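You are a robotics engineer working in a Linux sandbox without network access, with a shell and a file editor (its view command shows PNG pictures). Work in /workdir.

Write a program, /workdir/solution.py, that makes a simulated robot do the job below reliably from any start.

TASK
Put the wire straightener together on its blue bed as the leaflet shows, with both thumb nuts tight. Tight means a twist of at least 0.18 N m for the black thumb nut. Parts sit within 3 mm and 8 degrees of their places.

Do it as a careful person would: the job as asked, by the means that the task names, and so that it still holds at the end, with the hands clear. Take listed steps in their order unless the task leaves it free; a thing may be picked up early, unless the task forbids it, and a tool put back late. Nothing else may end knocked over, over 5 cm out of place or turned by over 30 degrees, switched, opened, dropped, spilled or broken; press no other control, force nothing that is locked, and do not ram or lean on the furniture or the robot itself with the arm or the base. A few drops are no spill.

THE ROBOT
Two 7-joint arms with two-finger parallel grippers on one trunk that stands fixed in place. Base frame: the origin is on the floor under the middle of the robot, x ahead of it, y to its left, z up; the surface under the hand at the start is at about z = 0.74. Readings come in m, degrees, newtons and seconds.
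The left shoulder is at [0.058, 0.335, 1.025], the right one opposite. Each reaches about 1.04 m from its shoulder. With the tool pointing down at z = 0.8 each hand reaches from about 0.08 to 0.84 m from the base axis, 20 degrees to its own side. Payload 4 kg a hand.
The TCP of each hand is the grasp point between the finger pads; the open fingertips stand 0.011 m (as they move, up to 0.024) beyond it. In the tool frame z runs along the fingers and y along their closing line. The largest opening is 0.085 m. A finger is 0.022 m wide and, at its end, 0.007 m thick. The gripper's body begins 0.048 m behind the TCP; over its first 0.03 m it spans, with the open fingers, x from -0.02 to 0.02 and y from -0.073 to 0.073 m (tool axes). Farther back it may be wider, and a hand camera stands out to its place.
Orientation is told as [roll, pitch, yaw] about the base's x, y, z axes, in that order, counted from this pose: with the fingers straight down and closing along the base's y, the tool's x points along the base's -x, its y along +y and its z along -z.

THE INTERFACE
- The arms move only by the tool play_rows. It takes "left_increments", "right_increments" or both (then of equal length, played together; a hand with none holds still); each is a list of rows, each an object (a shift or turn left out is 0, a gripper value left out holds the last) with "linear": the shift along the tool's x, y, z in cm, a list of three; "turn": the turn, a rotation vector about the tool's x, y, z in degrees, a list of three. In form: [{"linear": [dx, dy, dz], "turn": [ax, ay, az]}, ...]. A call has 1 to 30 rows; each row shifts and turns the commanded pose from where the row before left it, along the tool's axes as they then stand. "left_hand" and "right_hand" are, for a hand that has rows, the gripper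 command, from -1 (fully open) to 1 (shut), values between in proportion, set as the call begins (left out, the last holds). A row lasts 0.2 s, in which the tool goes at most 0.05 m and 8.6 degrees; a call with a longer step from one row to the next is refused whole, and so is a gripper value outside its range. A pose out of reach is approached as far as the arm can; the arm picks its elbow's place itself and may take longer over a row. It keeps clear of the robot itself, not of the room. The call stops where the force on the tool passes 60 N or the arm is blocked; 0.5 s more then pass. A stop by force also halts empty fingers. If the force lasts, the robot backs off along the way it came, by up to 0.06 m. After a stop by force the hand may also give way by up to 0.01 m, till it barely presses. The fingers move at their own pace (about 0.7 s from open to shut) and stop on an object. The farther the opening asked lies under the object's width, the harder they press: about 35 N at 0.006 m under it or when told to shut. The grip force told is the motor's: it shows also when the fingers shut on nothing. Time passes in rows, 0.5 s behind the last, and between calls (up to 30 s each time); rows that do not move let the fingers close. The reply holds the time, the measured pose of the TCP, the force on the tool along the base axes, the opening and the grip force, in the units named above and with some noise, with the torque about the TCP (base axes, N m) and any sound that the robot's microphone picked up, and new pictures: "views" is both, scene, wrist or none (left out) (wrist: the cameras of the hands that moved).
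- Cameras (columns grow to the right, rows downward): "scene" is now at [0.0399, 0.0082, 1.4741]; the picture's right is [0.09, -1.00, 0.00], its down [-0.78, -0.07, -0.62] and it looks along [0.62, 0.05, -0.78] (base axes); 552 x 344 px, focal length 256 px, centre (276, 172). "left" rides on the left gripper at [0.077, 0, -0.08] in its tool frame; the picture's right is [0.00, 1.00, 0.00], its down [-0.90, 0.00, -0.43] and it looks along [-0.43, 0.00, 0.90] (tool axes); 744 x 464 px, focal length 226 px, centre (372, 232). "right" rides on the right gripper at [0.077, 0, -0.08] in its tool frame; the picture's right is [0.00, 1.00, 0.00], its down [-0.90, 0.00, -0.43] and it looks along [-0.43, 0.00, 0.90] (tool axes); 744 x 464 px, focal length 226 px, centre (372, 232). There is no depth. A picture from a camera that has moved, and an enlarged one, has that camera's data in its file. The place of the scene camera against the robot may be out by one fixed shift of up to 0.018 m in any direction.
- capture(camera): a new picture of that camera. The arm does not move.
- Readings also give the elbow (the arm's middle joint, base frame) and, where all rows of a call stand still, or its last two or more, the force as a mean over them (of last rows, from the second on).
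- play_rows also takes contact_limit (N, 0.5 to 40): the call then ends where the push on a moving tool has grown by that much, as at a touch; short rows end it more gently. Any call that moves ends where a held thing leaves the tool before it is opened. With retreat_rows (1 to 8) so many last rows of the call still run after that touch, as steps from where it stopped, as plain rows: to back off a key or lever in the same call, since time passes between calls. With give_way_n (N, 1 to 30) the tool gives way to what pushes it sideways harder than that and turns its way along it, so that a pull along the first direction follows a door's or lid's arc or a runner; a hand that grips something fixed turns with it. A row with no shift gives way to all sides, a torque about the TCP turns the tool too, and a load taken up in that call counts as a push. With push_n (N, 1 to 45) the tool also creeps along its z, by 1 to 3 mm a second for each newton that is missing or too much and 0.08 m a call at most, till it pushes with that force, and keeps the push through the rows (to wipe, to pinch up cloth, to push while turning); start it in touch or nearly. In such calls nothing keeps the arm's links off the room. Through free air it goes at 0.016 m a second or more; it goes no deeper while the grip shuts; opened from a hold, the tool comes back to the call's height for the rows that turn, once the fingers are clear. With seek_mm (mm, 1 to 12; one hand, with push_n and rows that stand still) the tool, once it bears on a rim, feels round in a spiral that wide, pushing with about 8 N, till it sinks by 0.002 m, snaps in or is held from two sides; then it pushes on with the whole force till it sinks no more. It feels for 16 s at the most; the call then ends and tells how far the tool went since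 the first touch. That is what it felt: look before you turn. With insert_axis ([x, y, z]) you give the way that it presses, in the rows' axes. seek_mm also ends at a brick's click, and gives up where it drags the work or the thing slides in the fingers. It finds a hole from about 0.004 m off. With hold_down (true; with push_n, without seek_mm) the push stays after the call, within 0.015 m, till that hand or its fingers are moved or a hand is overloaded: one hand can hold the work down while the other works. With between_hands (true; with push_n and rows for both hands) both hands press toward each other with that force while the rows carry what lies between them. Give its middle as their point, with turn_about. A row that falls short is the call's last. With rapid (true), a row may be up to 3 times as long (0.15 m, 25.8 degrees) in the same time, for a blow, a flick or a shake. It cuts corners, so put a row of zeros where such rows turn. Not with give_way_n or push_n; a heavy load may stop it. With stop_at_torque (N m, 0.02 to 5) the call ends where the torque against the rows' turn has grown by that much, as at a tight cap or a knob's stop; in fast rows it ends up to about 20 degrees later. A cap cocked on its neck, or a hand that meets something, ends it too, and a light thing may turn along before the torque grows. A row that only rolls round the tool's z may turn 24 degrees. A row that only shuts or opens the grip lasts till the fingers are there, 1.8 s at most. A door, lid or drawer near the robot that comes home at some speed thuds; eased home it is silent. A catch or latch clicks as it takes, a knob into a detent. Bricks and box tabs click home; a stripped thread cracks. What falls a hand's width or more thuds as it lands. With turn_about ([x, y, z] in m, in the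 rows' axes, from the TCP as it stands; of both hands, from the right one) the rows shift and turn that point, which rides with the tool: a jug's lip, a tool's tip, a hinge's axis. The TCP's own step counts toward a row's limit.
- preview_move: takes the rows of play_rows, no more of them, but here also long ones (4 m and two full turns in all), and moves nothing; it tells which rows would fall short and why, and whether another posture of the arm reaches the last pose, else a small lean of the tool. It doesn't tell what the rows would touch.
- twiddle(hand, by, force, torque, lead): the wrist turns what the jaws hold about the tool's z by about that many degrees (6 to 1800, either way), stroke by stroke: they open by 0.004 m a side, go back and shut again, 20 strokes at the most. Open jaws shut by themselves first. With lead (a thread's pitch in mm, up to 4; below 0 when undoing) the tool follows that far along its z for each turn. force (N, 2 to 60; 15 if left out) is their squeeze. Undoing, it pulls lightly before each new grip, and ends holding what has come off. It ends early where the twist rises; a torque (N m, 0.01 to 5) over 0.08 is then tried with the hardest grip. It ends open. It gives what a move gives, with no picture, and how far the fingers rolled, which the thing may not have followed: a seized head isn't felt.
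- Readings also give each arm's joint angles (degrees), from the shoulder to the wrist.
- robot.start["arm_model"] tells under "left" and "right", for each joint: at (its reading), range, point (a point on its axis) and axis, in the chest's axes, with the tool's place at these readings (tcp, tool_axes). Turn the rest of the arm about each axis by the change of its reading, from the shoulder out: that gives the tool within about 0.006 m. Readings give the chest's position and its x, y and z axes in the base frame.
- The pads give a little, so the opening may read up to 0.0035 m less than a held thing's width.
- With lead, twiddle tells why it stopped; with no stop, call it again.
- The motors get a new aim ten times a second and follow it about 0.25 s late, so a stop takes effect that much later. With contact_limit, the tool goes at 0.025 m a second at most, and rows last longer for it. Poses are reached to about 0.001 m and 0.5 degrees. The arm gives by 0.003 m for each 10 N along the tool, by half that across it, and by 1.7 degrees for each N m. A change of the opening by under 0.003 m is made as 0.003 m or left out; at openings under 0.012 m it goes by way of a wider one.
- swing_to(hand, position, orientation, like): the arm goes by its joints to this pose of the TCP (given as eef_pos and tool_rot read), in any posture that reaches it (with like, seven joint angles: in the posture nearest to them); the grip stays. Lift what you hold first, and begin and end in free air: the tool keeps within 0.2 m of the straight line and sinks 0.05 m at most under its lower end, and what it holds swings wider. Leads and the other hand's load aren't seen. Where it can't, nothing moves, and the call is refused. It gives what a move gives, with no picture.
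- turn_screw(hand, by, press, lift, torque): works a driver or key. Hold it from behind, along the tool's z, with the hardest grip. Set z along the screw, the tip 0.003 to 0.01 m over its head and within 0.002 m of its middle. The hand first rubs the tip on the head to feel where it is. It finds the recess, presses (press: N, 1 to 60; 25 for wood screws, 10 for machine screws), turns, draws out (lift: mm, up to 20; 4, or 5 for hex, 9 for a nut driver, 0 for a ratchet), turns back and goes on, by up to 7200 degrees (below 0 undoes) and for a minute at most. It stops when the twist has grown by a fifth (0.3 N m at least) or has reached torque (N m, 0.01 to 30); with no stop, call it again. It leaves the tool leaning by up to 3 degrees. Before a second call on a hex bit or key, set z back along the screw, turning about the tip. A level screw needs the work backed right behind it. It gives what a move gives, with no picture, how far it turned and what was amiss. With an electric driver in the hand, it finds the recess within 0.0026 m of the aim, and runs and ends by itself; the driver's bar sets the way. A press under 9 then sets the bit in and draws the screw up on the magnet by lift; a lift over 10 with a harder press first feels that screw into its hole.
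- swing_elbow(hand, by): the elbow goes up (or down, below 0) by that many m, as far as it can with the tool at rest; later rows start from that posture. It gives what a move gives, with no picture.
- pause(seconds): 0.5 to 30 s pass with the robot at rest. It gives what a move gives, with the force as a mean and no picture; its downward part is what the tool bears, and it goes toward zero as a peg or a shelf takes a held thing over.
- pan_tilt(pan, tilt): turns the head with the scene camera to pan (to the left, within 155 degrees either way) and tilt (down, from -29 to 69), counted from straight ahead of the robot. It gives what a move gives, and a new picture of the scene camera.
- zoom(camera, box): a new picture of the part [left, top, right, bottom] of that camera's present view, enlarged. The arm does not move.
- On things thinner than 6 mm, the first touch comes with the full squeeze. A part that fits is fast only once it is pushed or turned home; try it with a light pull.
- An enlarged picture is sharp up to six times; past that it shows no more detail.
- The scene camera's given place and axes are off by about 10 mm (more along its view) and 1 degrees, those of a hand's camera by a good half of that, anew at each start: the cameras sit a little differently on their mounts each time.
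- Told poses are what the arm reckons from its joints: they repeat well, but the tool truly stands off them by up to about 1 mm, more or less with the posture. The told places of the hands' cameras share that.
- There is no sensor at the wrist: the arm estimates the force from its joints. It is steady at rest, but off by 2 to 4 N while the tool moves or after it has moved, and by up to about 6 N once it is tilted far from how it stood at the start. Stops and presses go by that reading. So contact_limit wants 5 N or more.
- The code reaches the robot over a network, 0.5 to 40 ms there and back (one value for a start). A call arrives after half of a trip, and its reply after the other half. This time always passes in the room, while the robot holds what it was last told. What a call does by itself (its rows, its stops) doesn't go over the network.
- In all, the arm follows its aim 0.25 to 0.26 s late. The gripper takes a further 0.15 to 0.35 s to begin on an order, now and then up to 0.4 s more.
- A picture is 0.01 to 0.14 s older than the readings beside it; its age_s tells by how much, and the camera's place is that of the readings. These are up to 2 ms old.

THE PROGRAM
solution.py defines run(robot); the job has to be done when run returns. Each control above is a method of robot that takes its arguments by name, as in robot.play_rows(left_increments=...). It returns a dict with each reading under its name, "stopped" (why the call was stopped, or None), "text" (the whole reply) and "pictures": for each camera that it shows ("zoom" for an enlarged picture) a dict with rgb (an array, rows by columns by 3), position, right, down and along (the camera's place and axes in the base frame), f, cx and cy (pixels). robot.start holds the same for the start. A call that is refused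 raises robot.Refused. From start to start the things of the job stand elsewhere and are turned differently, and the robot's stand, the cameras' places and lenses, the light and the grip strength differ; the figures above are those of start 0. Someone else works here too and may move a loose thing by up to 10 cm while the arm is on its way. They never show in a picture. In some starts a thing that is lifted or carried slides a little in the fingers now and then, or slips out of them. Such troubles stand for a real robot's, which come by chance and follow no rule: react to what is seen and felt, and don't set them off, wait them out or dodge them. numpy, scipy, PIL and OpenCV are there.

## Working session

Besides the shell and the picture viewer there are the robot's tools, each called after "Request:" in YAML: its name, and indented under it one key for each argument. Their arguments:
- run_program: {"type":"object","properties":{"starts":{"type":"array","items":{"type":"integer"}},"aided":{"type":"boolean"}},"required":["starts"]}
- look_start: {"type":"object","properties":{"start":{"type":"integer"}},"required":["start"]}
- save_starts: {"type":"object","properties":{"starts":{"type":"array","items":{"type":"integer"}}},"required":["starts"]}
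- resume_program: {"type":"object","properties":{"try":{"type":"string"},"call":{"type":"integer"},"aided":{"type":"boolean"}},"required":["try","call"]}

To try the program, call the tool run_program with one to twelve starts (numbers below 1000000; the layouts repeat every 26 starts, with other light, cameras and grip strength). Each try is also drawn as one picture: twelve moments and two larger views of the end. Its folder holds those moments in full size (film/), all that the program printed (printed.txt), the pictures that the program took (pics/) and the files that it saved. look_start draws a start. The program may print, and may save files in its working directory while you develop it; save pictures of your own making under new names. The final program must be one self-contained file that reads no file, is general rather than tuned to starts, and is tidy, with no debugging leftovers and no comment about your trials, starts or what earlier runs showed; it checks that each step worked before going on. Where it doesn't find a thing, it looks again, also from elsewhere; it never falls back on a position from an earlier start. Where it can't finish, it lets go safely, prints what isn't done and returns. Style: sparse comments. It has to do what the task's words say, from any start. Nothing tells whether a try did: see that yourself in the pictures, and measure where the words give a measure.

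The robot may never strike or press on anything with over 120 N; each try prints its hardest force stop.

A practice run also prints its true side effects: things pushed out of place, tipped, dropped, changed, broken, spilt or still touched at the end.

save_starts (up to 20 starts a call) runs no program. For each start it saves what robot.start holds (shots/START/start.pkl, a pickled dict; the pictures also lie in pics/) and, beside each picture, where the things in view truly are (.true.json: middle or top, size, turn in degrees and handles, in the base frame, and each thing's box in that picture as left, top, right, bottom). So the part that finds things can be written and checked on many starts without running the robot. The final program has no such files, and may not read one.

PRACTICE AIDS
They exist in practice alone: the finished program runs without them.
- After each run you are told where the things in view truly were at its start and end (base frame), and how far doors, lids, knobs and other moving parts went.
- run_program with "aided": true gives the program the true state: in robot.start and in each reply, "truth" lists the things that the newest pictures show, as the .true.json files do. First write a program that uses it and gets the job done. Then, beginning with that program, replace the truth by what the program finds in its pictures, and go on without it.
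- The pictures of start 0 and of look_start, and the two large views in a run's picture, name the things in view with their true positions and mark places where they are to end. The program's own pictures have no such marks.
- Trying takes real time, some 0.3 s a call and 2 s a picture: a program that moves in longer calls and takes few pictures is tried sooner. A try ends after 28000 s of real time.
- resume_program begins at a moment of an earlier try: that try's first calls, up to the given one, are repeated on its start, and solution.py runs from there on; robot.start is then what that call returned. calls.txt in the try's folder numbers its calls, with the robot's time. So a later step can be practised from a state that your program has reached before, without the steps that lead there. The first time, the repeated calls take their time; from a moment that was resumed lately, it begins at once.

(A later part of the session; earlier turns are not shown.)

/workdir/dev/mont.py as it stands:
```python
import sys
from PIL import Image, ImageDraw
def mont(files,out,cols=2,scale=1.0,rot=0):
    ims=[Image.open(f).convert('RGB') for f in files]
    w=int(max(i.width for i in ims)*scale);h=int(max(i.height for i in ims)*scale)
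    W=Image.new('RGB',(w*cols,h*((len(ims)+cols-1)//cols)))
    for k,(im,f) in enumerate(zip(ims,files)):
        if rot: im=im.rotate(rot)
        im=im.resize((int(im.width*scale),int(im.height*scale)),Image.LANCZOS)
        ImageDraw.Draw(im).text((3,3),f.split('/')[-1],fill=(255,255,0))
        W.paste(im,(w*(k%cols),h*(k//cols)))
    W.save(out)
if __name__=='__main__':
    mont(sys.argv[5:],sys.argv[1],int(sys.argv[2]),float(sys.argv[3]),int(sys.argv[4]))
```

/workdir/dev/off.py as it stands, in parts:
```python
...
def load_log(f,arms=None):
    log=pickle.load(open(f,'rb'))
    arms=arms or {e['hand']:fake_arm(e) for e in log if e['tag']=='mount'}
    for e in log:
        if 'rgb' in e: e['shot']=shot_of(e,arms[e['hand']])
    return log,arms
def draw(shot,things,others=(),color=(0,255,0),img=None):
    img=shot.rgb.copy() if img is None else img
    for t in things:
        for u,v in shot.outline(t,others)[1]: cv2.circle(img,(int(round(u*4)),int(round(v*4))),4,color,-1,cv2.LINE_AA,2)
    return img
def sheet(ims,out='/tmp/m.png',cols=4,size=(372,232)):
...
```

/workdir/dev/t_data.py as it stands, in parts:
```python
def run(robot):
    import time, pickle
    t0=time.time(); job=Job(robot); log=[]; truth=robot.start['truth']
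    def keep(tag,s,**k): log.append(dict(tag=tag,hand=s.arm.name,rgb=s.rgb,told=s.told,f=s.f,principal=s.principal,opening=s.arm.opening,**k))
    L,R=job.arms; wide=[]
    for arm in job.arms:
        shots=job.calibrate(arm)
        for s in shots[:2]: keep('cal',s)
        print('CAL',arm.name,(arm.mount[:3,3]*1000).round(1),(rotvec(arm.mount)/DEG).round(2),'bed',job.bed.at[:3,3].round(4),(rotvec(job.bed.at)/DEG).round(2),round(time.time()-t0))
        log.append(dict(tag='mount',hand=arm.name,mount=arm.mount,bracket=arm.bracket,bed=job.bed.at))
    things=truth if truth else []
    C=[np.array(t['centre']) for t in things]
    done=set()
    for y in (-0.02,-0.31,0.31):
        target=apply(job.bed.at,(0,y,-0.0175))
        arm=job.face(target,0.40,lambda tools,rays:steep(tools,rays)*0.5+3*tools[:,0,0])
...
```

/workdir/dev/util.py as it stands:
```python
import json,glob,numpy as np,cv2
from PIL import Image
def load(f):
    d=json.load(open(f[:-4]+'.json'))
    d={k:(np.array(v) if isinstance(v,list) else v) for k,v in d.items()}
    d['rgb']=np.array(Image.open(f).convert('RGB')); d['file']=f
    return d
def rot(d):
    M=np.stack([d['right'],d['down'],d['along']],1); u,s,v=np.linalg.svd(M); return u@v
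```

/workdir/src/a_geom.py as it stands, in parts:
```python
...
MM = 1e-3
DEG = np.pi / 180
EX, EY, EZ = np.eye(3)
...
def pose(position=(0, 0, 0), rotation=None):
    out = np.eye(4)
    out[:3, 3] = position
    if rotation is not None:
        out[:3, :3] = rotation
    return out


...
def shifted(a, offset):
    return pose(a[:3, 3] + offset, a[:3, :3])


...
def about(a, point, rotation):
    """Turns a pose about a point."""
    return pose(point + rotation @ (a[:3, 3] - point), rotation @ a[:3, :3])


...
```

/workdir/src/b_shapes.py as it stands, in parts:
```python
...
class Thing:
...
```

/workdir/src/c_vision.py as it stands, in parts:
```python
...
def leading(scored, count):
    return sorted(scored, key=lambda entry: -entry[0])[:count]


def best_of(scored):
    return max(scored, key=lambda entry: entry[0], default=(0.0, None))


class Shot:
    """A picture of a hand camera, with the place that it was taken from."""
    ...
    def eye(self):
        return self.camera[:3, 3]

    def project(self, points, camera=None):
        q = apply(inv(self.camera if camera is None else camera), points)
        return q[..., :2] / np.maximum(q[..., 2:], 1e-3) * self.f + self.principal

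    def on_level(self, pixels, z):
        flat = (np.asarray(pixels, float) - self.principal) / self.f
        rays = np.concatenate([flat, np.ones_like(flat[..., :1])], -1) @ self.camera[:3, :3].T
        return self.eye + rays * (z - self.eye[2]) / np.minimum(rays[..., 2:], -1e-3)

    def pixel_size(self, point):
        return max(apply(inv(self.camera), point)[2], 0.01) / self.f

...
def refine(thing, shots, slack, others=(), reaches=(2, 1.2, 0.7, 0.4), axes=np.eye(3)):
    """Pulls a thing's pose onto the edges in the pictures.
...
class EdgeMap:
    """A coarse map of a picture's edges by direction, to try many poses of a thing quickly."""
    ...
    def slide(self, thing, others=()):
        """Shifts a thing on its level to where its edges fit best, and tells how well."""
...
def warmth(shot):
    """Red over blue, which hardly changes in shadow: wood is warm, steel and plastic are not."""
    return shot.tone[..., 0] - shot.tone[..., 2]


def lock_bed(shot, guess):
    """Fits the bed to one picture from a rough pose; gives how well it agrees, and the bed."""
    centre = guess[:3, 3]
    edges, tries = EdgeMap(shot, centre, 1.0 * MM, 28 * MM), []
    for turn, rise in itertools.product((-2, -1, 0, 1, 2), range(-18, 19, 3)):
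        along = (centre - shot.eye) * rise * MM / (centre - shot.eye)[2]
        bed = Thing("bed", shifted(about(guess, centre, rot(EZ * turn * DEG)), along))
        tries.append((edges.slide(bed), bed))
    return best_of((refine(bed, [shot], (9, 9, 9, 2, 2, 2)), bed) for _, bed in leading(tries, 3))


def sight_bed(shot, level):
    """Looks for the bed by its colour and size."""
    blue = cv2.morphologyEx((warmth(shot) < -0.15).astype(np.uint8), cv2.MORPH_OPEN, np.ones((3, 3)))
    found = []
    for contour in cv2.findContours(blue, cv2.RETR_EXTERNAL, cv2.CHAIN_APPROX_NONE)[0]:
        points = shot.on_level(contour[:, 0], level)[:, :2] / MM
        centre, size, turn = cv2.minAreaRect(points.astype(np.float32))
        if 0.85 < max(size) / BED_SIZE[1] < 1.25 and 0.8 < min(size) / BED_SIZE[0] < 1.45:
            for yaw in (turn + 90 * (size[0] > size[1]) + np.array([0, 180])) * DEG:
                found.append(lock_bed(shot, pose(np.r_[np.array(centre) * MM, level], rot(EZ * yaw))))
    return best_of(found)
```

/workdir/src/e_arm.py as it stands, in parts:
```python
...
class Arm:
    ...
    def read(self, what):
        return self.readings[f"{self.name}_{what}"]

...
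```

```bash
cd /workdir; P=runs/011_start11/pics; python3 dev/mont.py /tmp/m.png 4 0.5 0 $(ls $P/*zoom.png | head -12)
```

```text
(no output)
```

View /tmp/m.png

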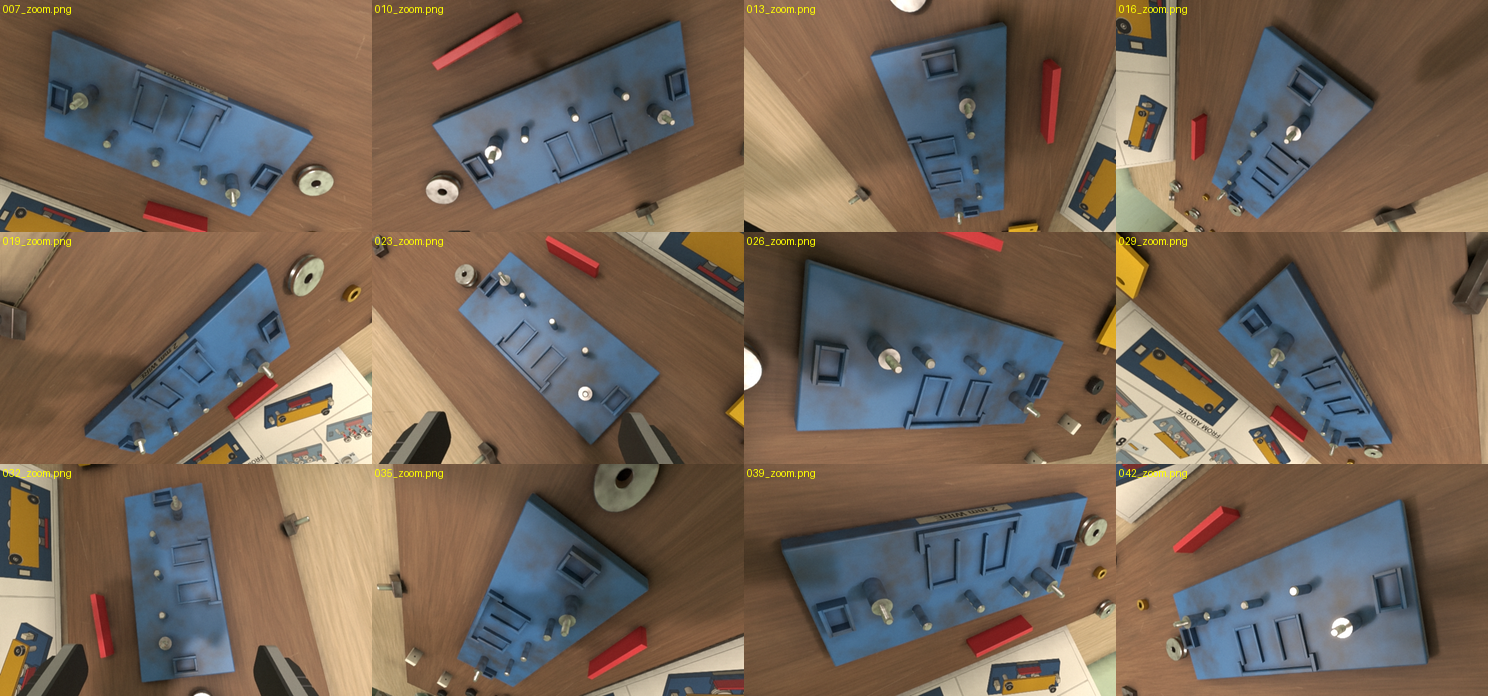

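```bash
cd /workdir; python3 - <<'E'
p='/workdir/src/c_vision.py'; s=open(p).read()
a=s.index("def lock_bed"); b=s.index("def sight_bed")
s=s[:a]+'''def lock_bed(shot, guess):
    """Fits the bed to one picture from a rough pose; gives how well it agrees, and the bed."""
    centre = guess[:3, 3]
    edges, tries = EdgeMap(shot, centre, 1.6 * MM, 30 * MM), []
    for turn, closer in itertools.product((-2, 0, 2), np.linspace(-0.09, 0.09, 9)):
        bed = Thing("bed", shifted(about(guess, centre, rot(EZ * turn * DEG)), (shot.eye - centre) * closer))
        edges.slide(bed)
        tries.append((edges.slide(bed), bed))
    reaches = (4, 3, 2, 1.5, 1, 0.7, 0.4)
    return best_of((refine(bed, [shot], (9, 9, 9, 2, 2, 2), (), reaches), bed) for _, bed in leading(tries, 3))


'''+s[b:]
open(p,'w').write(s)
E
python3 - <<'E'
import sys; sys.path.insert(0,'/workdir/dev')
from off import *
from util import load
import time
for run,guess in (('011_start11',(0.651,0.111,0.7896)),('011_start8',(0.6614,-0.0315,0.7687))):
    log,arms=load_log(f'runs/{run}/log.pk'); arm=arms['left']; arm.mount=np.eye(4); arm.opening=85
    out=[]; t=time.time()
    for f in sorted(glob.glob(f'runs/{run}/pics/*zoom.png'))[:11]:
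        d=load(f); s=Shot(d,arm); sc,b=lock_bed(s,pose(guess)); out.append(round(sc,2))
    print(np.array(out),time.time()-t)
E
```

```text
[0.75 0.78 0.75 0.7  0.73 0.74 0.76 0.72 0.72 0.7  0.79] 18.106961488723755
[0.79 0.78 0.74 0.76 0.76 0.77 0.74 0.76 0.78 0.76 0.74] 23.110839366912842
```

```bash
cd /workdir && sed -i "/# DEV/d" src/h_job.py && sed -i "s/        for s in shots\[:2\]: keep('cal',s)/        print(len(shots),end=' ')\n        for s in shots[:2]: keep('cal',s)/" dev/t_data.py && ./build.sh src/a_geom.py src/b_shapes.py src/c_vision.py src/d_terrain.py src/e_arm.py src/h_job.py dev/t_data.py
```

```text
(no output)
```

Request:
run_program:
  starts: [0,2,3,4,5,6,9,10]
  aided: true

```text
start 0: the program ran to its end; ended at 145 s after 69 calls; force stops 0; side effects: none; picture: runs/012_start0/film.png
truly, at the start (base frame, m): slide block middle [0.488, -0.133, 0.771], turned 35.0 degrees; white wire guide middle [0.533, -0.154, 0.773], turned 31.0 degrees; slide block middle [0.539, 0.257, 0.771], turned -144.0 degrees; white wire guide middle [0.524, -0.058, 0.773], turned -36.0 degrees; brass spacer middle [0.683, 0.225, 0.763], turned 75.0 degrees; brass spacer middle [0.565, 0.43, 0.763], turned -16.0 degrees; brass spacer middle [0.57, 0.383, 0.763], turned 136.0 degrees; grooved roller middle [0.706, 0.129, 0.765], turned -104.0 degrees; grooved roller middle [0.576, 0.335, 0.765], turned 3.0 degrees; grooved roller middle [0.66, 0.433, 0.765], turned 92.0 degrees; grooved roller middle [0.696, 0.331, 0.765], turned 156.0 degrees; grooved roller middle [0.724, 0.384, 0.765], turned -15.0 degrees; red setting bar middle [0.721, 0.033, 0.771], turned -161.0 degrees; yellow keeper plate middle [0.7, -0.28, 0.773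], turned -90.0 degrees; black thumb nut middle [0.809, -0.334, 0.748], turned 75.0 degrees; black thumb nut middle [0.558, -0.4, 0.766], turned 163.0 degrees
truly, at the end (base frame, m): slide block middle [0.488, -0.133, 0.771], turned 35.0 degrees; white wire guide middle [0.533, -0.154, 0.773], turned 31.0 degrees; slide block middle [0.539, 0.257, 0.771], turned -144.0 degrees; white wire guide middle [0.524, -0.058, 0.773], turned -36.0 degrees; brass spacer middle [0.683, 0.225, 0.763], turned 75.0 degrees; brass spacer middle [0.565, 0.43, 0.763], turned -16.0 degrees; brass spacer middle [0.57, 0.383, 0.763], turned 136.0 degrees; grooved roller middle [0.706, 0.129, 0.765], turned -104.0 degrees; grooved roller middle [0.576, 0.335, 0.765], turned 3.0 degrees; grooved roller middle [0.66, 0.433, 0.765], turned 92.0 degrees; grooved roller middle [0.696, 0.331, 0.765], turned 156.0 degrees; grooved roller middle [0.724, 0.384, 0.765], turned -15.0 degrees; red setting bar middle [0.721, 0.033, 0.771], turned -161.0 degrees; yellow keeper plate middle [0.7, -0.28, 0.773], turned -90.0 degrees; black thumb nut middle [0.809, -0.334, 0.748], turned 75.0 degrees; black thumb nut middle [0.558, -0.4, 0.766], turned 163.0 degrees
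6 CAL left [-1.7  4.3 -8.7] [-0.18 -0.15 -0.32] bed [0.6044 0.01   0.7745] [-0.04 -0.02 -0.12] 68
6 CAL right [-0.8 -1.5  8.3] [ 0.28  0.   -0.54] bed [0.6062 0.0097 0.7755] [-0.09 -0.13  0.11] 115
board 0.7698962713738304 [-0.0012 -0.0008 -0.0162]
[-18.5, 11.4, 10.6, 103.4, -2.0, 65.3, 129.8]
[-64.6, 17.2, -47.3, 102.3, 13.6, 66.2, 113.0]
real 158.84310269355774

start 2: the program ran to its end; ended at 148 s after 70 calls; force stops 0; side effects: none; picture: runs/012_start2/film.png
truly, at the start (base frame, m): slide block middle [0.548, 0.253, 0.771], turned 162.0 degrees; white wire guide middle [0.417, -0.17, 0.746], turned 34.0 degrees; slide block middle [0.528, 0.356, 0.771], turned 48.0 degrees; white wire guide middle [0.484, -0.145, 0.773], turned 139.0 degrees; brass spacer middle [0.702, 0.236, 0.763], turned -171.0 degrees; brass spacer middle [0.686, 0.433, 0.763], turned 98.0 degrees; brass spacer middle [0.646, 0.286, 0.763], turned -99.0 degrees; grooved roller middle [0.708, 0.174, 0.765], turned -92.0 degrees; grooved roller middle [0.6, 0.346, 0.765], turned -83.0 degrees; grooved roller middle [0.751, 0.429, 0.765], turned -30.0 degrees; grooved roller middle [0.757, 0.361, 0.765], turned 156.0 degrees; grooved roller middle [0.694, 0.481, 0.765], turned -12.0 degrees; red setting bar middle [0.714, -0.073, 0.771], turned 10.0 degrees; yellow keeper plate middle [0.7, -0.23, 0.773], turned -90.0 degrees; black thumb nut middle [0.624, -0.221, 0.766], turned 58.0 degrees; black thumb nut middle [0.575, -0.252, 0.766], turned 127.0 degrees
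truly, at the end (base frame, m): slide block middle [0.548, 0.253, 0.771], turned 162.0 degrees; white wire guide middle [0.417, -0.17, 0.746], turned 34.0 degrees; slide block middle [0.528, 0.356, 0.771], turned 48.0 degrees; white wire guide middle [0.484, -0.145, 0.773], turned 139.0 degrees; brass spacer middle [0.702, 0.236, 0.763], turned -171.0 degrees; brass spacer middle [0.686, 0.433, 0.763], turned 98.0 degrees; brass spacer middle [0.646, 0.286, 0.763], turned -99.0 degrees; grooved roller middle [0.708, 0.174, 0.765], turned -92.0 degrees; grooved roller middle [0.6, 0.346, 0.765], turned -83.0 degrees; grooved roller middle [0.751, 0.429, 0.765], turned -30.0 degrees; grooved roller middle [0.757, 0.361, 0.765], turned 156.0 degrees; grooved roller middle [0.694, 0.481, 0.765], turned -12.0 degrees; red setting bar middle [0.714, -0.073, 0.771], turned 10.0 degrees; yellow keeper plate middle [0.7, -0.23, 0.773], turned -90.0 degrees; black thumb nut middle [0.624, -0.221, 0.766], turned 58.0 degrees; black thumb nut middle [0.575, -0.252, 0.766], turned 127.0 degrees
6 CAL left [  2.4  -1.1 -11.2] [0.55 0.05 0.01] bed [0.6051 0.06   0.7742] [-0.12 -0.1   0.07] 70
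6 CAL right [-1.2 -4.4 -0.1] [0.82 0.25 0.08] bed [0.6047 0.0593 0.7755] [ 0.02 -0.01  0.  ] 122
board 0.753140012242032 [-0.002  -0.0003 -0.0162]
[1.9, 12.9, 36.2, 104.0, -8.5, 65.7, 137.5]
[-43.4, 13.2, -19.9, 102.1, 5.0, 65.4, 122.2]
real 171.0267789363861

start 3: the program ran to its end; ended at 148 s after 72 calls; force stops 0; side effects: none; picture: runs/012_start3/film.png
truly, at the start (base frame, m): slide block middle [0.563, 0.057, 0.771], turned 28.0 degrees; white wire guide middle [0.574, 0.126, 0.773], turned 145.0 degrees; slide block middle [0.581, 0.291, 0.771], turned 85.0 degrees; white wire guide middle [0.563, -0.13, 0.773], turned -35.0 degrees; brass spacer middle [0.75, 0.235, 0.763], turned -79.0 degrees; brass spacer middle [0.685, 0.321, 0.763], turned 86.0 degrees; brass spacer middle [0.765, 0.342, 0.763], turned -64.0 degrees; grooved roller middle [0.763, 0.165, 0.765], turned -130.0 degrees; grooved roller middle [0.827, 0.336, 0.755], turned 94.0 degrees; grooved roller middle [0.745, 0.437, 0.765], turned -81.0 degrees; grooved roller middle [0.798, 0.455, 0.765], turned 141.0 degrees; grooved roller middle [0.639, 0.456, 0.765], turned 35.0 degrees; red setting bar middle [0.772, 0.094, 0.771], turned 55.0 degrees; yellow keeper plate middle [0.75, -0.23, 0.773], turned -90.0 degrees; black thumb nut middle [0.651, -0.237, 0.766], turned 0.0 degrees; black thumb nut middle [0.642, -0.369, 0.766], turned -145.0 degrees
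truly, at the end (base frame, m): slide block middle [0.563, 0.057, 0.771], turned 28.0 degrees; white wire guide middle [0.574, 0.126, 0.773], turned 145.0 degrees; slide block middle [0.581, 0.291, 0.771], turned 85.0 degrees; white wire guide middle [0.563, -0.13, 0.773], turned -35.0 degrees; brass spacer middle [0.75, 0.235, 0.763], turned -79.0 degrees; brass spacer middle [0.685, 0.321, 0.763], turned 86.0 degrees; brass spacer middle [0.765, 0.342, 0.763], turned -64.0 degrees; grooved roller middle [0.763, 0.165, 0.765], turned -130.0 degrees; grooved roller middle [0.827, 0.336, 0.755], turned 94.0 degrees; grooved roller middle [0.745, 0.437, 0.765], turned -81.0 degrees; grooved roller middle [0.798, 0.455, 0.765], turned 141.0 degrees; grooved roller middle [0.639, 0.456, 0.765], turned 35.0 degrees; red setting bar middle [0.772, 0.094, 0.771], turned 55.0 degrees; yellow keeper plate middle [0.75, -0.23, 0.773], turned -90.0 degrees; black thumb nut middle [0.651, -0.237, 0.766], turned 0.0 degrees; black thumb nut middle [0.642, -0.369, 0.766], turned -145.0 degrees
6 CAL left [ 0.4 -1.2  8. ] [ 0.28 -0.33 -0.28] bed [0.6556 0.0595 0.7742] [ 0.13 -0.19 -0.23] 77
6 CAL right [ 7.7 -2.   9.3] [ 0.15  0.56 -0.4 ] bed [0.6554 0.0608 0.775 ] [ 0.04 -0.14  0.08] 124
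board 0.7402052841712305 [-0.0014  0.0004 -0.0161]
[-26.1, 12.4, 1.9, 103.3, -0.7, 64.7, 128.5]
[-42.9, 13.0, -19.1, 102.1, 4.7, 65.8, 122.4]
real 167.44047784805298

start 4: the program ran to its end; ended at 141 s after 66 calls; force stops 0; side effects: none; picture: runs/012_start4/film.png
truly, at the start (base frame, m): slide block middle [0.529, 0.21, 0.771], turned -90.0 degrees; white wire guide middle [0.437, -0.065, 0.755], turned 11.0 degrees; slide block middle [0.529, 0.275, 0.771], turned -90.0 degrees; white wire guide middle [0.474, -0.222, 0.773], turned 1.0 degrees; brass spacer middle [0.724, -0.105, 0.763], turned -6.0 degrees; brass spacer middle [0.57, 0.268, 0.763], turned 87.0 degrees; grooved roller middle [0.715, 0.101, 0.765], turned -75.0 degrees; grooved roller middle [0.745, 0.231, 0.765], turned -45.0 degrees; grooved roller middle [0.655, 0.375, 0.765], turned -113.0 degrees; grooved roller middle [0.732, 0.384, 0.765], turned -81.0 degrees; grooved roller middle [0.679, 0.23, 0.765], turned 178.0 degrees; red setting bar middle [0.764, -0.096, 0.771], turned -89.0 degrees; yellow keeper plate middle [0.7, -0.28, 0.773], turned -90.0 degrees; black thumb nut middle [0.69, -0.41, 0.766], turned 174.0 degrees; black thumb nut middle [0.64, -0.3, 0.766], turned 134.0 degrees; blue straightener bed middle [0.605, 0.01, 0.788], turned -90.0 degrees
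truly, at the end (base frame, m): slide block middle [0.529, 0.21, 0.771], turned -90.0 degrees; white wire guide middle [0.437, -0.065, 0.755], turned 11.0 degrees; slide block middle [0.529, 0.275, 0.771], turned -90.0 degrees; white wire guide middle [0.474, -0.222, 0.773], turned 1.0 degrees; brass spacer middle [0.724, -0.105, 0.763], turned -6.0 degrees; brass spacer middle [0.57, 0.268, 0.763], turned 87.0 degrees; grooved roller middle [0.715, 0.101, 0.765], turned -75.0 degrees; grooved roller middle [0.745, 0.231, 0.765], turned -45.0 degrees; grooved roller middle [0.655, 0.375, 0.765], turned -113.0 degrees; grooved roller middle [0.732, 0.384, 0.765], turned -81.0 degrees; grooved roller middle [0.679, 0.23, 0.765], turned 178.0 degrees; red setting bar middle [0.764, -0.096, 0.771], turned -89.0 degrees; yellow keeper plate middle [0.7, -0.28, 0.773], turned -90.0 degrees; black thumb nut middle [0.69, -0.41, 0.766], turned 174.0 degrees; black thumb nut middle [0.64, -0.3, 0.766], turned 134.0 degrees; green cloth middle [0.592, -0.612, 0.759], its own corners [[0.69, -0.693, 0.741], [0.601, -0.553, 0.744], [0.635, -0.521, 0.758], [0.46, -0.714, 0.741]], 31% lying open
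6 CAL left [ 3.  -2.6  9.7] [-0.55  0.06 -0.33] bed [0.6052 0.0101 0.775 ] [-0.05 -0.03  0.04] 73
6 CAL right [ 3.  -2.1 13.4] [ 0.2  -0.27  0.29] bed [0.6044 0.0102 0.7749] [-0.   -0.16  0.11] 117
board 0.7503109947701587 [-0.0017 -0.0018 -0.0165]
[-30.5, 12.0, -3.5, 102.9, 0.7, 65.1, 126.8]
[-68.6, 20.0, -54.8, 101.4, 17.5, 67.9, 109.0]
real 158.34712553024292

start 5: the program ran to its end; ended at 168 s after 78 calls; force stops 0; side effects: none; picture: runs/012_start5/film.png
truly, at the start (base frame, m): slide block middle [0.529, 0.31, 0.771], turned -90.0 degrees; white wire guide middle [0.456, 0.017, 0.773], turned 31.0 degrees; slide block middle [0.529, 0.375, 0.771], turned -90.0 degrees; white wire guide middle [0.424, -0.112, 0.75], turned -10.0 degrees; brass spacer middle [0.706, 0.144, 0.763], turned -85.0 degrees; brass spacer middle [0.707, 0.353, 0.763], turned -54.0 degrees; brass spacer middle [0.655, 0.434, 0.763], turned -2.0 degrees; grooved roller middle [0.748, 0.266, 0.765], turned 102.0 degrees; grooved roller middle [0.731, 0.431, 0.765], turned 62.0 degrees; grooved roller middle [0.557, 0.463, 0.765], turned -47.0 degrees; grooved roller middle [0.778, 0.506, 0.756], turned -94.0 degrees; grooved roller middle [0.68, 0.494, 0.765], turned 81.0 degrees; red setting bar middle [0.604, -0.105, 0.771], turned 137.0 degrees; yellow keeper plate middle [0.7, -0.18, 0.773], turned -90.0 degrees; black thumb nut middle [0.573, -0.186, 0.766], turned 66.0 degrees; black thumb nut middle [0.634, -0.281, 0.766], turned -134.0 degrees
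truly, at the end (base frame, m): slide block middle [0.529, 0.31, 0.771], turned -90.0 degrees; white wire guide middle [0.456, 0.017, 0.773], turned 31.0 degrees; slide block middle [0.529, 0.375, 0.771], turned -90.0 degrees; white wire guide middle [0.424, -0.112, 0.75], turned -10.0 degrees; brass spacer middle [0.706, 0.144, 0.763], turned -85.0 degrees; brass spacer middle [0.707, 0.353, 0.763], turned -54.0 degrees; brass spacer middle [0.655, 0.434, 0.763], turned -2.0 degrees; grooved roller middle [0.748, 0.266, 0.765], turned 102.0 degrees; grooved roller middle [0.731, 0.431, 0.765], turned 62.0 degrees; grooved roller middle [0.557, 0.463, 0.765], turned -47.0 degrees; grooved roller middle [0.778, 0.506, 0.756], turned -94.0 degrees; grooved roller middle [0.68, 0.494, 0.765], turned 81.0 degrees; red setting bar middle [0.604, -0.105, 0.771], turned 137.0 degrees; yellow keeper plate middle [0.7, -0.18, 0.773], turned -90.0 degrees; black thumb nut middle [0.573, -0.186, 0.766], turned 66.0 degrees; black thumb nut middle [0.634, -0.281, 0.766], turned -134.0 degrees
6 CAL left [-0.3  6.2 -4.8] [ 1.01 -0.15 -0.66] bed [0.6056 0.1113 0.7745] [ 0.02 -0.    0.03] 73
6 CAL right [ 2.3 -1.9 -1.2] [0.13 0.23 0.4 ] bed [0.6045 0.1096 0.7747] [ 0.01 -0.05  0.02] 127
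board 0.7734019059218603 [-0.0017 -0.0002 -0.016 ]
[-80.2, 29.9, -76.9, 102.7, 30.3, 72.0, 94.9]
[-43.7, 13.2, -19.6, 103.0, 4.3, 64.5, 122.9]
real 187.07305121421814

start 6: the program ran to its end; ended at 157 s after 75 calls; force stops 0; side effects: none; picture: runs/012_start6/film.png
truly, at the start (base frame, m): slide block middle [0.518, 0.101, 0.771], turned -170.0 degrees; white wire guide middle [0.406, -0.097, 0.746], turned -71.0 degrees; slide block middle [0.534, 0.263, 0.771], turned -82.0 degrees; white wire guide middle [0.498, -0.138, 0.773], turned 35.0 degrees; brass spacer middle [0.665, 0.274, 0.763], turned -4.0 degrees; brass spacer middle [0.675, 0.388, 0.763], turned -79.0 degrees; grooved roller middle [0.718, -0.054, 0.765], turned 24.0 degrees; grooved roller middle [0.602, 0.353, 0.765], turned 169.0 degrees; grooved roller middle [0.65, 0.205, 0.765], turned -134.0 degrees; grooved roller middle [0.57, 0.134, 0.765], turned -117.0 degrees; grooved roller middle [0.75, 0.287, 0.765], turned 158.0 degrees; red setting bar middle [0.727, -0.115, 0.771], turned 24.0 degrees; yellow keeper plate middle [0.7, -0.33, 0.773], turned -90.0 degrees; black thumb nut middle [0.776, -0.3, 0.752], turned 154.0 degrees; black thumb nut middle [0.627, -0.425, 0.766], turned -47.0 degrees; blue straightener bed middle [0.605, -0.04, 0.788], turned -90.0 degrees
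truly, at the end (base frame, m): slide block middle [0.518, 0.101, 0.771], turned -170.0 degrees; white wire guide middle [0.406, -0.097, 0.746], turned -71.0 degrees; slide block middle [0.534, 0.263, 0.771], turned -82.0 degrees; white wire guide middle [0.498, -0.138, 0.773], turned 35.0 degrees; brass spacer middle [0.741, 0.019, 0.763], turned 167.0 degrees; brass spacer middle [0.665, 0.274, 0.763], turned -4.0 degrees; brass spacer middle [0.675, 0.388, 0.763], turned -79.0 degrees; grooved roller middle [0.718, -0.054, 0.765], turned 24.0 degrees; grooved roller middle [0.602, 0.353, 0.765], turned 169.0 degrees; grooved roller middle [0.65, 0.205, 0.765], turned -134.0 degrees; grooved roller middle [0.57, 0.134, 0.765], turned -117.0 degrees; grooved roller middle [0.75, 0.287, 0.765], turned 158.0 degrees; red setting bar middle [0.727, -0.115, 0.771], turned 24.0 degrees; yellow keeper plate middle [0.7, -0.33, 0.773], turned -90.0 degrees; black thumb nut middle [0.776, -0.3, 0.752], turned 154.0 degrees; black thumb nut middle [0.627, -0.425, 0.766], turned -47.0 degrees
6 CAL left [ 0.4  0.6 -0.3] [0.4  0.65 0.05] bed [ 0.6047 -0.0409  0.7742] [-0.03 -0.02  0.05] 69
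6 CAL right [-1.2 -5.1 -4.5] [-0.09  0.26 -0.13] bed [ 0.6045 -0.0392  0.7753] [-0.04 -0.02  0.12] 126
board 0.7894163186120517 [-0.0018  0.0001 -0.0163]
[-57.7, 15.2, -38.1, 102.2, 10.4, 66.0, 116.4]
[-46.7, 13.3, -23.4, 102.6, 5.8, 65.1, 121.6]
real 177.5162651538849

start 9: the program crashed; ended at 26 s after 21 calls; force stops 0; side effects: none; picture: runs/012_start9/film.png
truly, at the start (base frame, m): slide block middle [0.586, 0.22, 0.771], turned 147.0 degrees; white wire guide middle [0.534, -0.062, 0.773], turned 89.0 degrees; slide block middle [0.566, 0.006, 0.771], turned 176.0 degrees; white wire guide middle [0.497, -0.121, 0.773], turned 63.0 degrees; brass spacer middle [0.736, 0.25, 0.763], turned 127.0 degrees; brass spacer middle [0.668, 0.358, 0.763], turned 67.0 degrees; brass spacer middle [0.63, 0.369, 0.763], turned -87.0 degrees; grooved roller middle [0.785, 0.236, 0.765], turned 128.0 degrees; grooved roller middle [0.61, 0.475, 0.765], turned 81.0 degrees; grooved roller middle [0.756, 0.445, 0.765], turned -105.0 degrees; grooved roller middle [0.795, 0.306, 0.765], turned -110.0 degrees; grooved roller middle [0.789, 0.374, 0.765], turned 110.0 degrees; red setting bar middle [0.723, -0.11, 0.771], turned -175.0 degrees; yellow keeper plate middle [0.75, -0.23, 0.773], turned -90.0 degrees; black thumb nut middle [0.689, -0.201, 0.766], turned -38.0 degrees; black thumb nut middle [0.658, -0.392, 0.751], turned -168.0 degrees
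truly, at the end (base frame, m): slide block middle [0.586, 0.22, 0.771], turned 147.0 degrees; white wire guide middle [0.534, -0.062, 0.773], turned 89.0 degrees; slide block middle [0.566, 0.006, 0.771], turned 176.0 degrees; white wire guide middle [0.497, -0.121, 0.773], turned 63.0 degrees; brass spacer middle [0.736, 0.25, 0.763], turned 127.0 degrees; brass spacer middle [0.668, 0.358, 0.763], turned 67.0 degrees; brass spacer middle [0.63, 0.369, 0.763], turned -87.0 degrees; grooved roller middle [0.785, 0.236, 0.765], turned 128.0 degrees; grooved roller middle [0.61, 0.475, 0.765], turned 81.0 degrees; grooved roller middle [0.756, 0.445, 0.765], turned -105.0 degrees; grooved roller middle [0.795, 0.306, 0.765], turned -110.0 degrees; grooved roller middle [0.789, 0.374, 0.765], turned 110.0 degrees; red setting bar middle [0.723, -0.11, 0.771], turned -175.0 degrees; yellow keeper plate middle [0.75, -0.23, 0.773], turned -90.0 degrees; black thumb nut middle [0.689, -0.201, 0.766], turned -38.0 degrees; black thumb nut middle [0.658, -0.392, 0.751], turned -168.0 degrees
6 CAL left [-1.3 -0.6  0.9] [ 0.09 -0.36  0.02] bed [1.3741 0.3765 0.7803] [ 1.000e-02 -0.000e+00  1.069e+02] 59
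Traceback (most recent call last):
  File "solution.py", line 880, in run
    shots=job.calibrate(arm)
  File "solution.py", line 869, in calibrate
    raise Trouble(f"the {arm.name} camera does not show the bed well enough")
<run_path>.Trouble: the right camera does not show the bed well enough

start 10: the program ran to its end; ended at 177 s after 74 calls; force stops 0; side effects: none; picture: runs/012_start10/film.png
truly, at the start (base frame, m): slide block middle [0.613, 0.014, 0.771], turned -108.0 degrees; white wire guide middle [0.52, 0.019, 0.746], turned 152.0 degrees; slide block middle [0.629, 0.325, 0.771], turned -90.0 degrees; white wire guide middle [0.554, -0.024, 0.773], turned -45.0 degrees; brass spacer middle [0.685, 0.217, 0.763], turned -131.0 degrees; brass spacer middle [0.787, 0.287, 0.763], turned 7.0 degrees; brass spacer middle [0.835, 0.452, 0.763], turned 129.0 degrees; grooved roller middle [0.844, 0.102, 0.765], turned 47.0 degrees; grooved roller middle [0.743, 0.301, 0.765], turned 84.0 degrees; grooved roller middle [0.746, 0.354, 0.765], turned 165.0 degrees; grooved roller middle [0.665, 0.381, 0.765], turned 163.0 degrees; grooved roller middle [0.666, 0.432, 0.765], turned 95.0 degrees; red setting bar middle [0.723, -0.12, 0.771], turned 81.0 degrees; yellow keeper plate middle [0.8, -0.23, 0.773], turned -90.0 degrees; black thumb nut middle [0.696, -0.426, 0.748], turned 141.0 degrees; black thumb nut middle [0.697, -0.258, 0.766], turned 25.0 degrees
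truly, at the end (base frame, m): slide block middle [0.613, 0.014, 0.771], turned -108.0 degrees; white wire guide middle [0.52, 0.019, 0.746], turned 152.0 degrees; slide block middle [0.629, 0.325, 0.771], turned -90.0 degrees; white wire guide middle [0.554, -0.024, 0.773], turned -45.0 degrees; brass spacer middle [0.685, 0.217, 0.763], turned -131.0 degrees; brass spacer middle [0.787, 0.287, 0.763], turned 7.0 degrees; brass spacer middle [0.835, 0.452, 0.763], turned 129.0 degrees; grooved roller middle [0.844, 0.102, 0.765], turned 47.0 degrees; grooved roller middle [0.743, 0.301, 0.765], turned 84.0 degrees; grooved roller middle [0.746, 0.354, 0.765], turned 165.0 degrees; grooved roller middle [0.665, 0.381, 0.765], turned 163.0 degrees; grooved roller middle [0.666, 0.432, 0.765], turned 95.0 degrees; red setting bar middle [0.723, -0.12, 0.771], turned 81.0 degrees; yellow keeper plate middle [0.8, -0.23, 0.773], turned -90.0 degrees; black thumb nut middle [0.696, -0.426, 0.748], turned 141.0 degrees; black thumb nut middle [0.697, -0.258, 0.766], turned 25.0 degrees
6 CAL left [  0.6  -2.7 -13.6] [ 0.   -0.12 -0.23] bed [0.7054 0.0609 0.774 ] [0.03 0.01 0.  ] 71
6 CAL right [1.5 1.8 6. ] [ 0.37  0.   -0.16] bed [0.7043 0.0599 0.7748] [ 0.01 -0.08  0.06] 128
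board 0.7585959752609249 [-0.0015 -0.0001 -0.016 ]
[-41.8, 13.1, -17.3, 102.8, 4.0, 65.0, 123.1]
[-35.3, 12.5, -9.5, 102.3, 2.1, 65.8, 125.3]
real 185.7296531200409
```

```bash
cd /workdir; ls runs/012_start9/pics/*.png | head -8; python3 - <<'E'
import sys; sys.path.insert(0,'/workdir/dev')
from off import *
from util import load
log,arms=load_log('runs/012_start0/log.pk'); arm=arms['left']; arm.mount=np.eye(4); arm.opening=85
f=[f for f in sorted(glob.glob('runs/012_start9/pics/*left.png')) if '000' not in f][0]
s=Shot(load(f),arm); sc,b=sight_bed(s,0.7755); print(sc,b.at[:3,3])
sheet([draw(s,[b]),((warmth(s)<-0.15)*255).astype('u1')],cols=2,size=(744,464))
E
```

```text
runs/012_start9/pics/000_left.png
runs/012_start9/pics/000_right.png
runs/012_start9/pics/000_scene.png
runs/012_start9/pics/004_left.png
runs/012_start9/pics/005_zoom.png
runs/012_start9/pics/007_zoom.png
runs/012_start9/pics/008_zoom.png
runs/012_start9/pics/009_zoom.png
0.865999913182127 [1.3746269  0.36799478 0.77408515]
```

View /tmp/m.png

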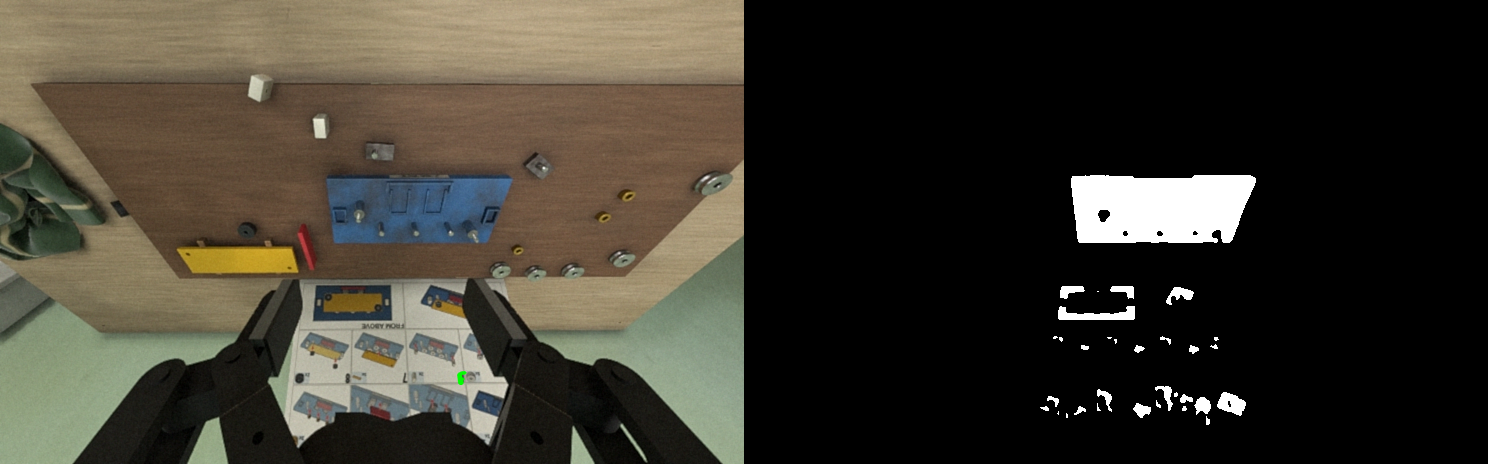

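```bash
cd /workdir; python3 - <<'E'
p='/workdir/src/c_vision.py'; s=open(p).read()
a=s.index("def sight_bed")
s=s[:a]+'''def sight_bed(shot, level):
    """Looks for the bed in the largest blue patch."""
    blue = cv2.morphologyEx((warmth(shot) < -0.15).astype(np.uint8), cv2.MORPH_OPEN, np.ones((3, 3)))
    contour = max(cv2.findContours(blue, cv2.RETR_EXTERNAL, cv2.CHAIN_APPROX_NONE)[0], key=cv2.contourArea, default=None)
    if contour is None or cv2.contourArea(contour) < 3000:
        return 0.0, None
    centre, size, turn = cv2.minAreaRect(shot.on_level(contour[:, 0], level)[:, :2].astype(np.float32))
    yaws = (turn + 90 * (size[0] > size[1]) + np.array([0, 180])) * DEG
    return best_of(lock_bed(shot, pose((*centre, level), rot(EZ * yaw))) for yaw in yaws)
'''
open(p,'w').write(s)
E
cat > dev/data.py <<'E'
from off import *
RUNS=sorted(glob.glob('/workdir/runs/01[123]_start*/log.pk'))
KIND={'slide block':'block','white wire guide':'guide','brass spacer':'spacer','grooved roller':'roller','red setting bar':'bar','yellow keeper plate':'plate','black thumb nut':'nut'}
def scenes(only=None):
    for f in RUNS:
        n=int(f.split('start')[1].split('/')[0])
        if only is not None and n not in only: continue
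        log,arms=load_log(f); truth=log[-1]['things']
        bed=Thing('bed',[e['bed'] for e in log if e['tag']=='mount'][-1])
        yield n,log,truth,bed
E
python3 - <<'E'
import sys; sys.path.insert(0,'/workdir/dev')
from data import *
ims=[]
for n,log,truth,bed in scenes():
    row=[]
    Z={e['thing']:e['shot'] for e in log if e['tag']=='zoom'}
    if not Z: continue
    order=sorted([k for k in Z if truth[k]['name'] in KIND and 'plate' not in truth[k]['name']],key=lambda k:truth[k]['name'])
    for k in order:
        s=Z[k]; c=np.array(truth[k]['centre']); u=s.project(c); r=0.027/s.pixel_size(c)
        M=np.array([[50/r,0,50-u[0]*50/r],[0,50/r,50-u[1]*50/r]])
        row.append(cv2.warpAffine(cv2.GaussianBlur(s.rgb,(0,0),0.8),M,(100,100)))
    row+= [np.zeros((100,100,3),'u1')]*(15-len(row)); row[0]=(row[0],str(n)); ims+=row
sheet(ims,cols=15,size=(100,100))
E
```

```text
(no output)
```

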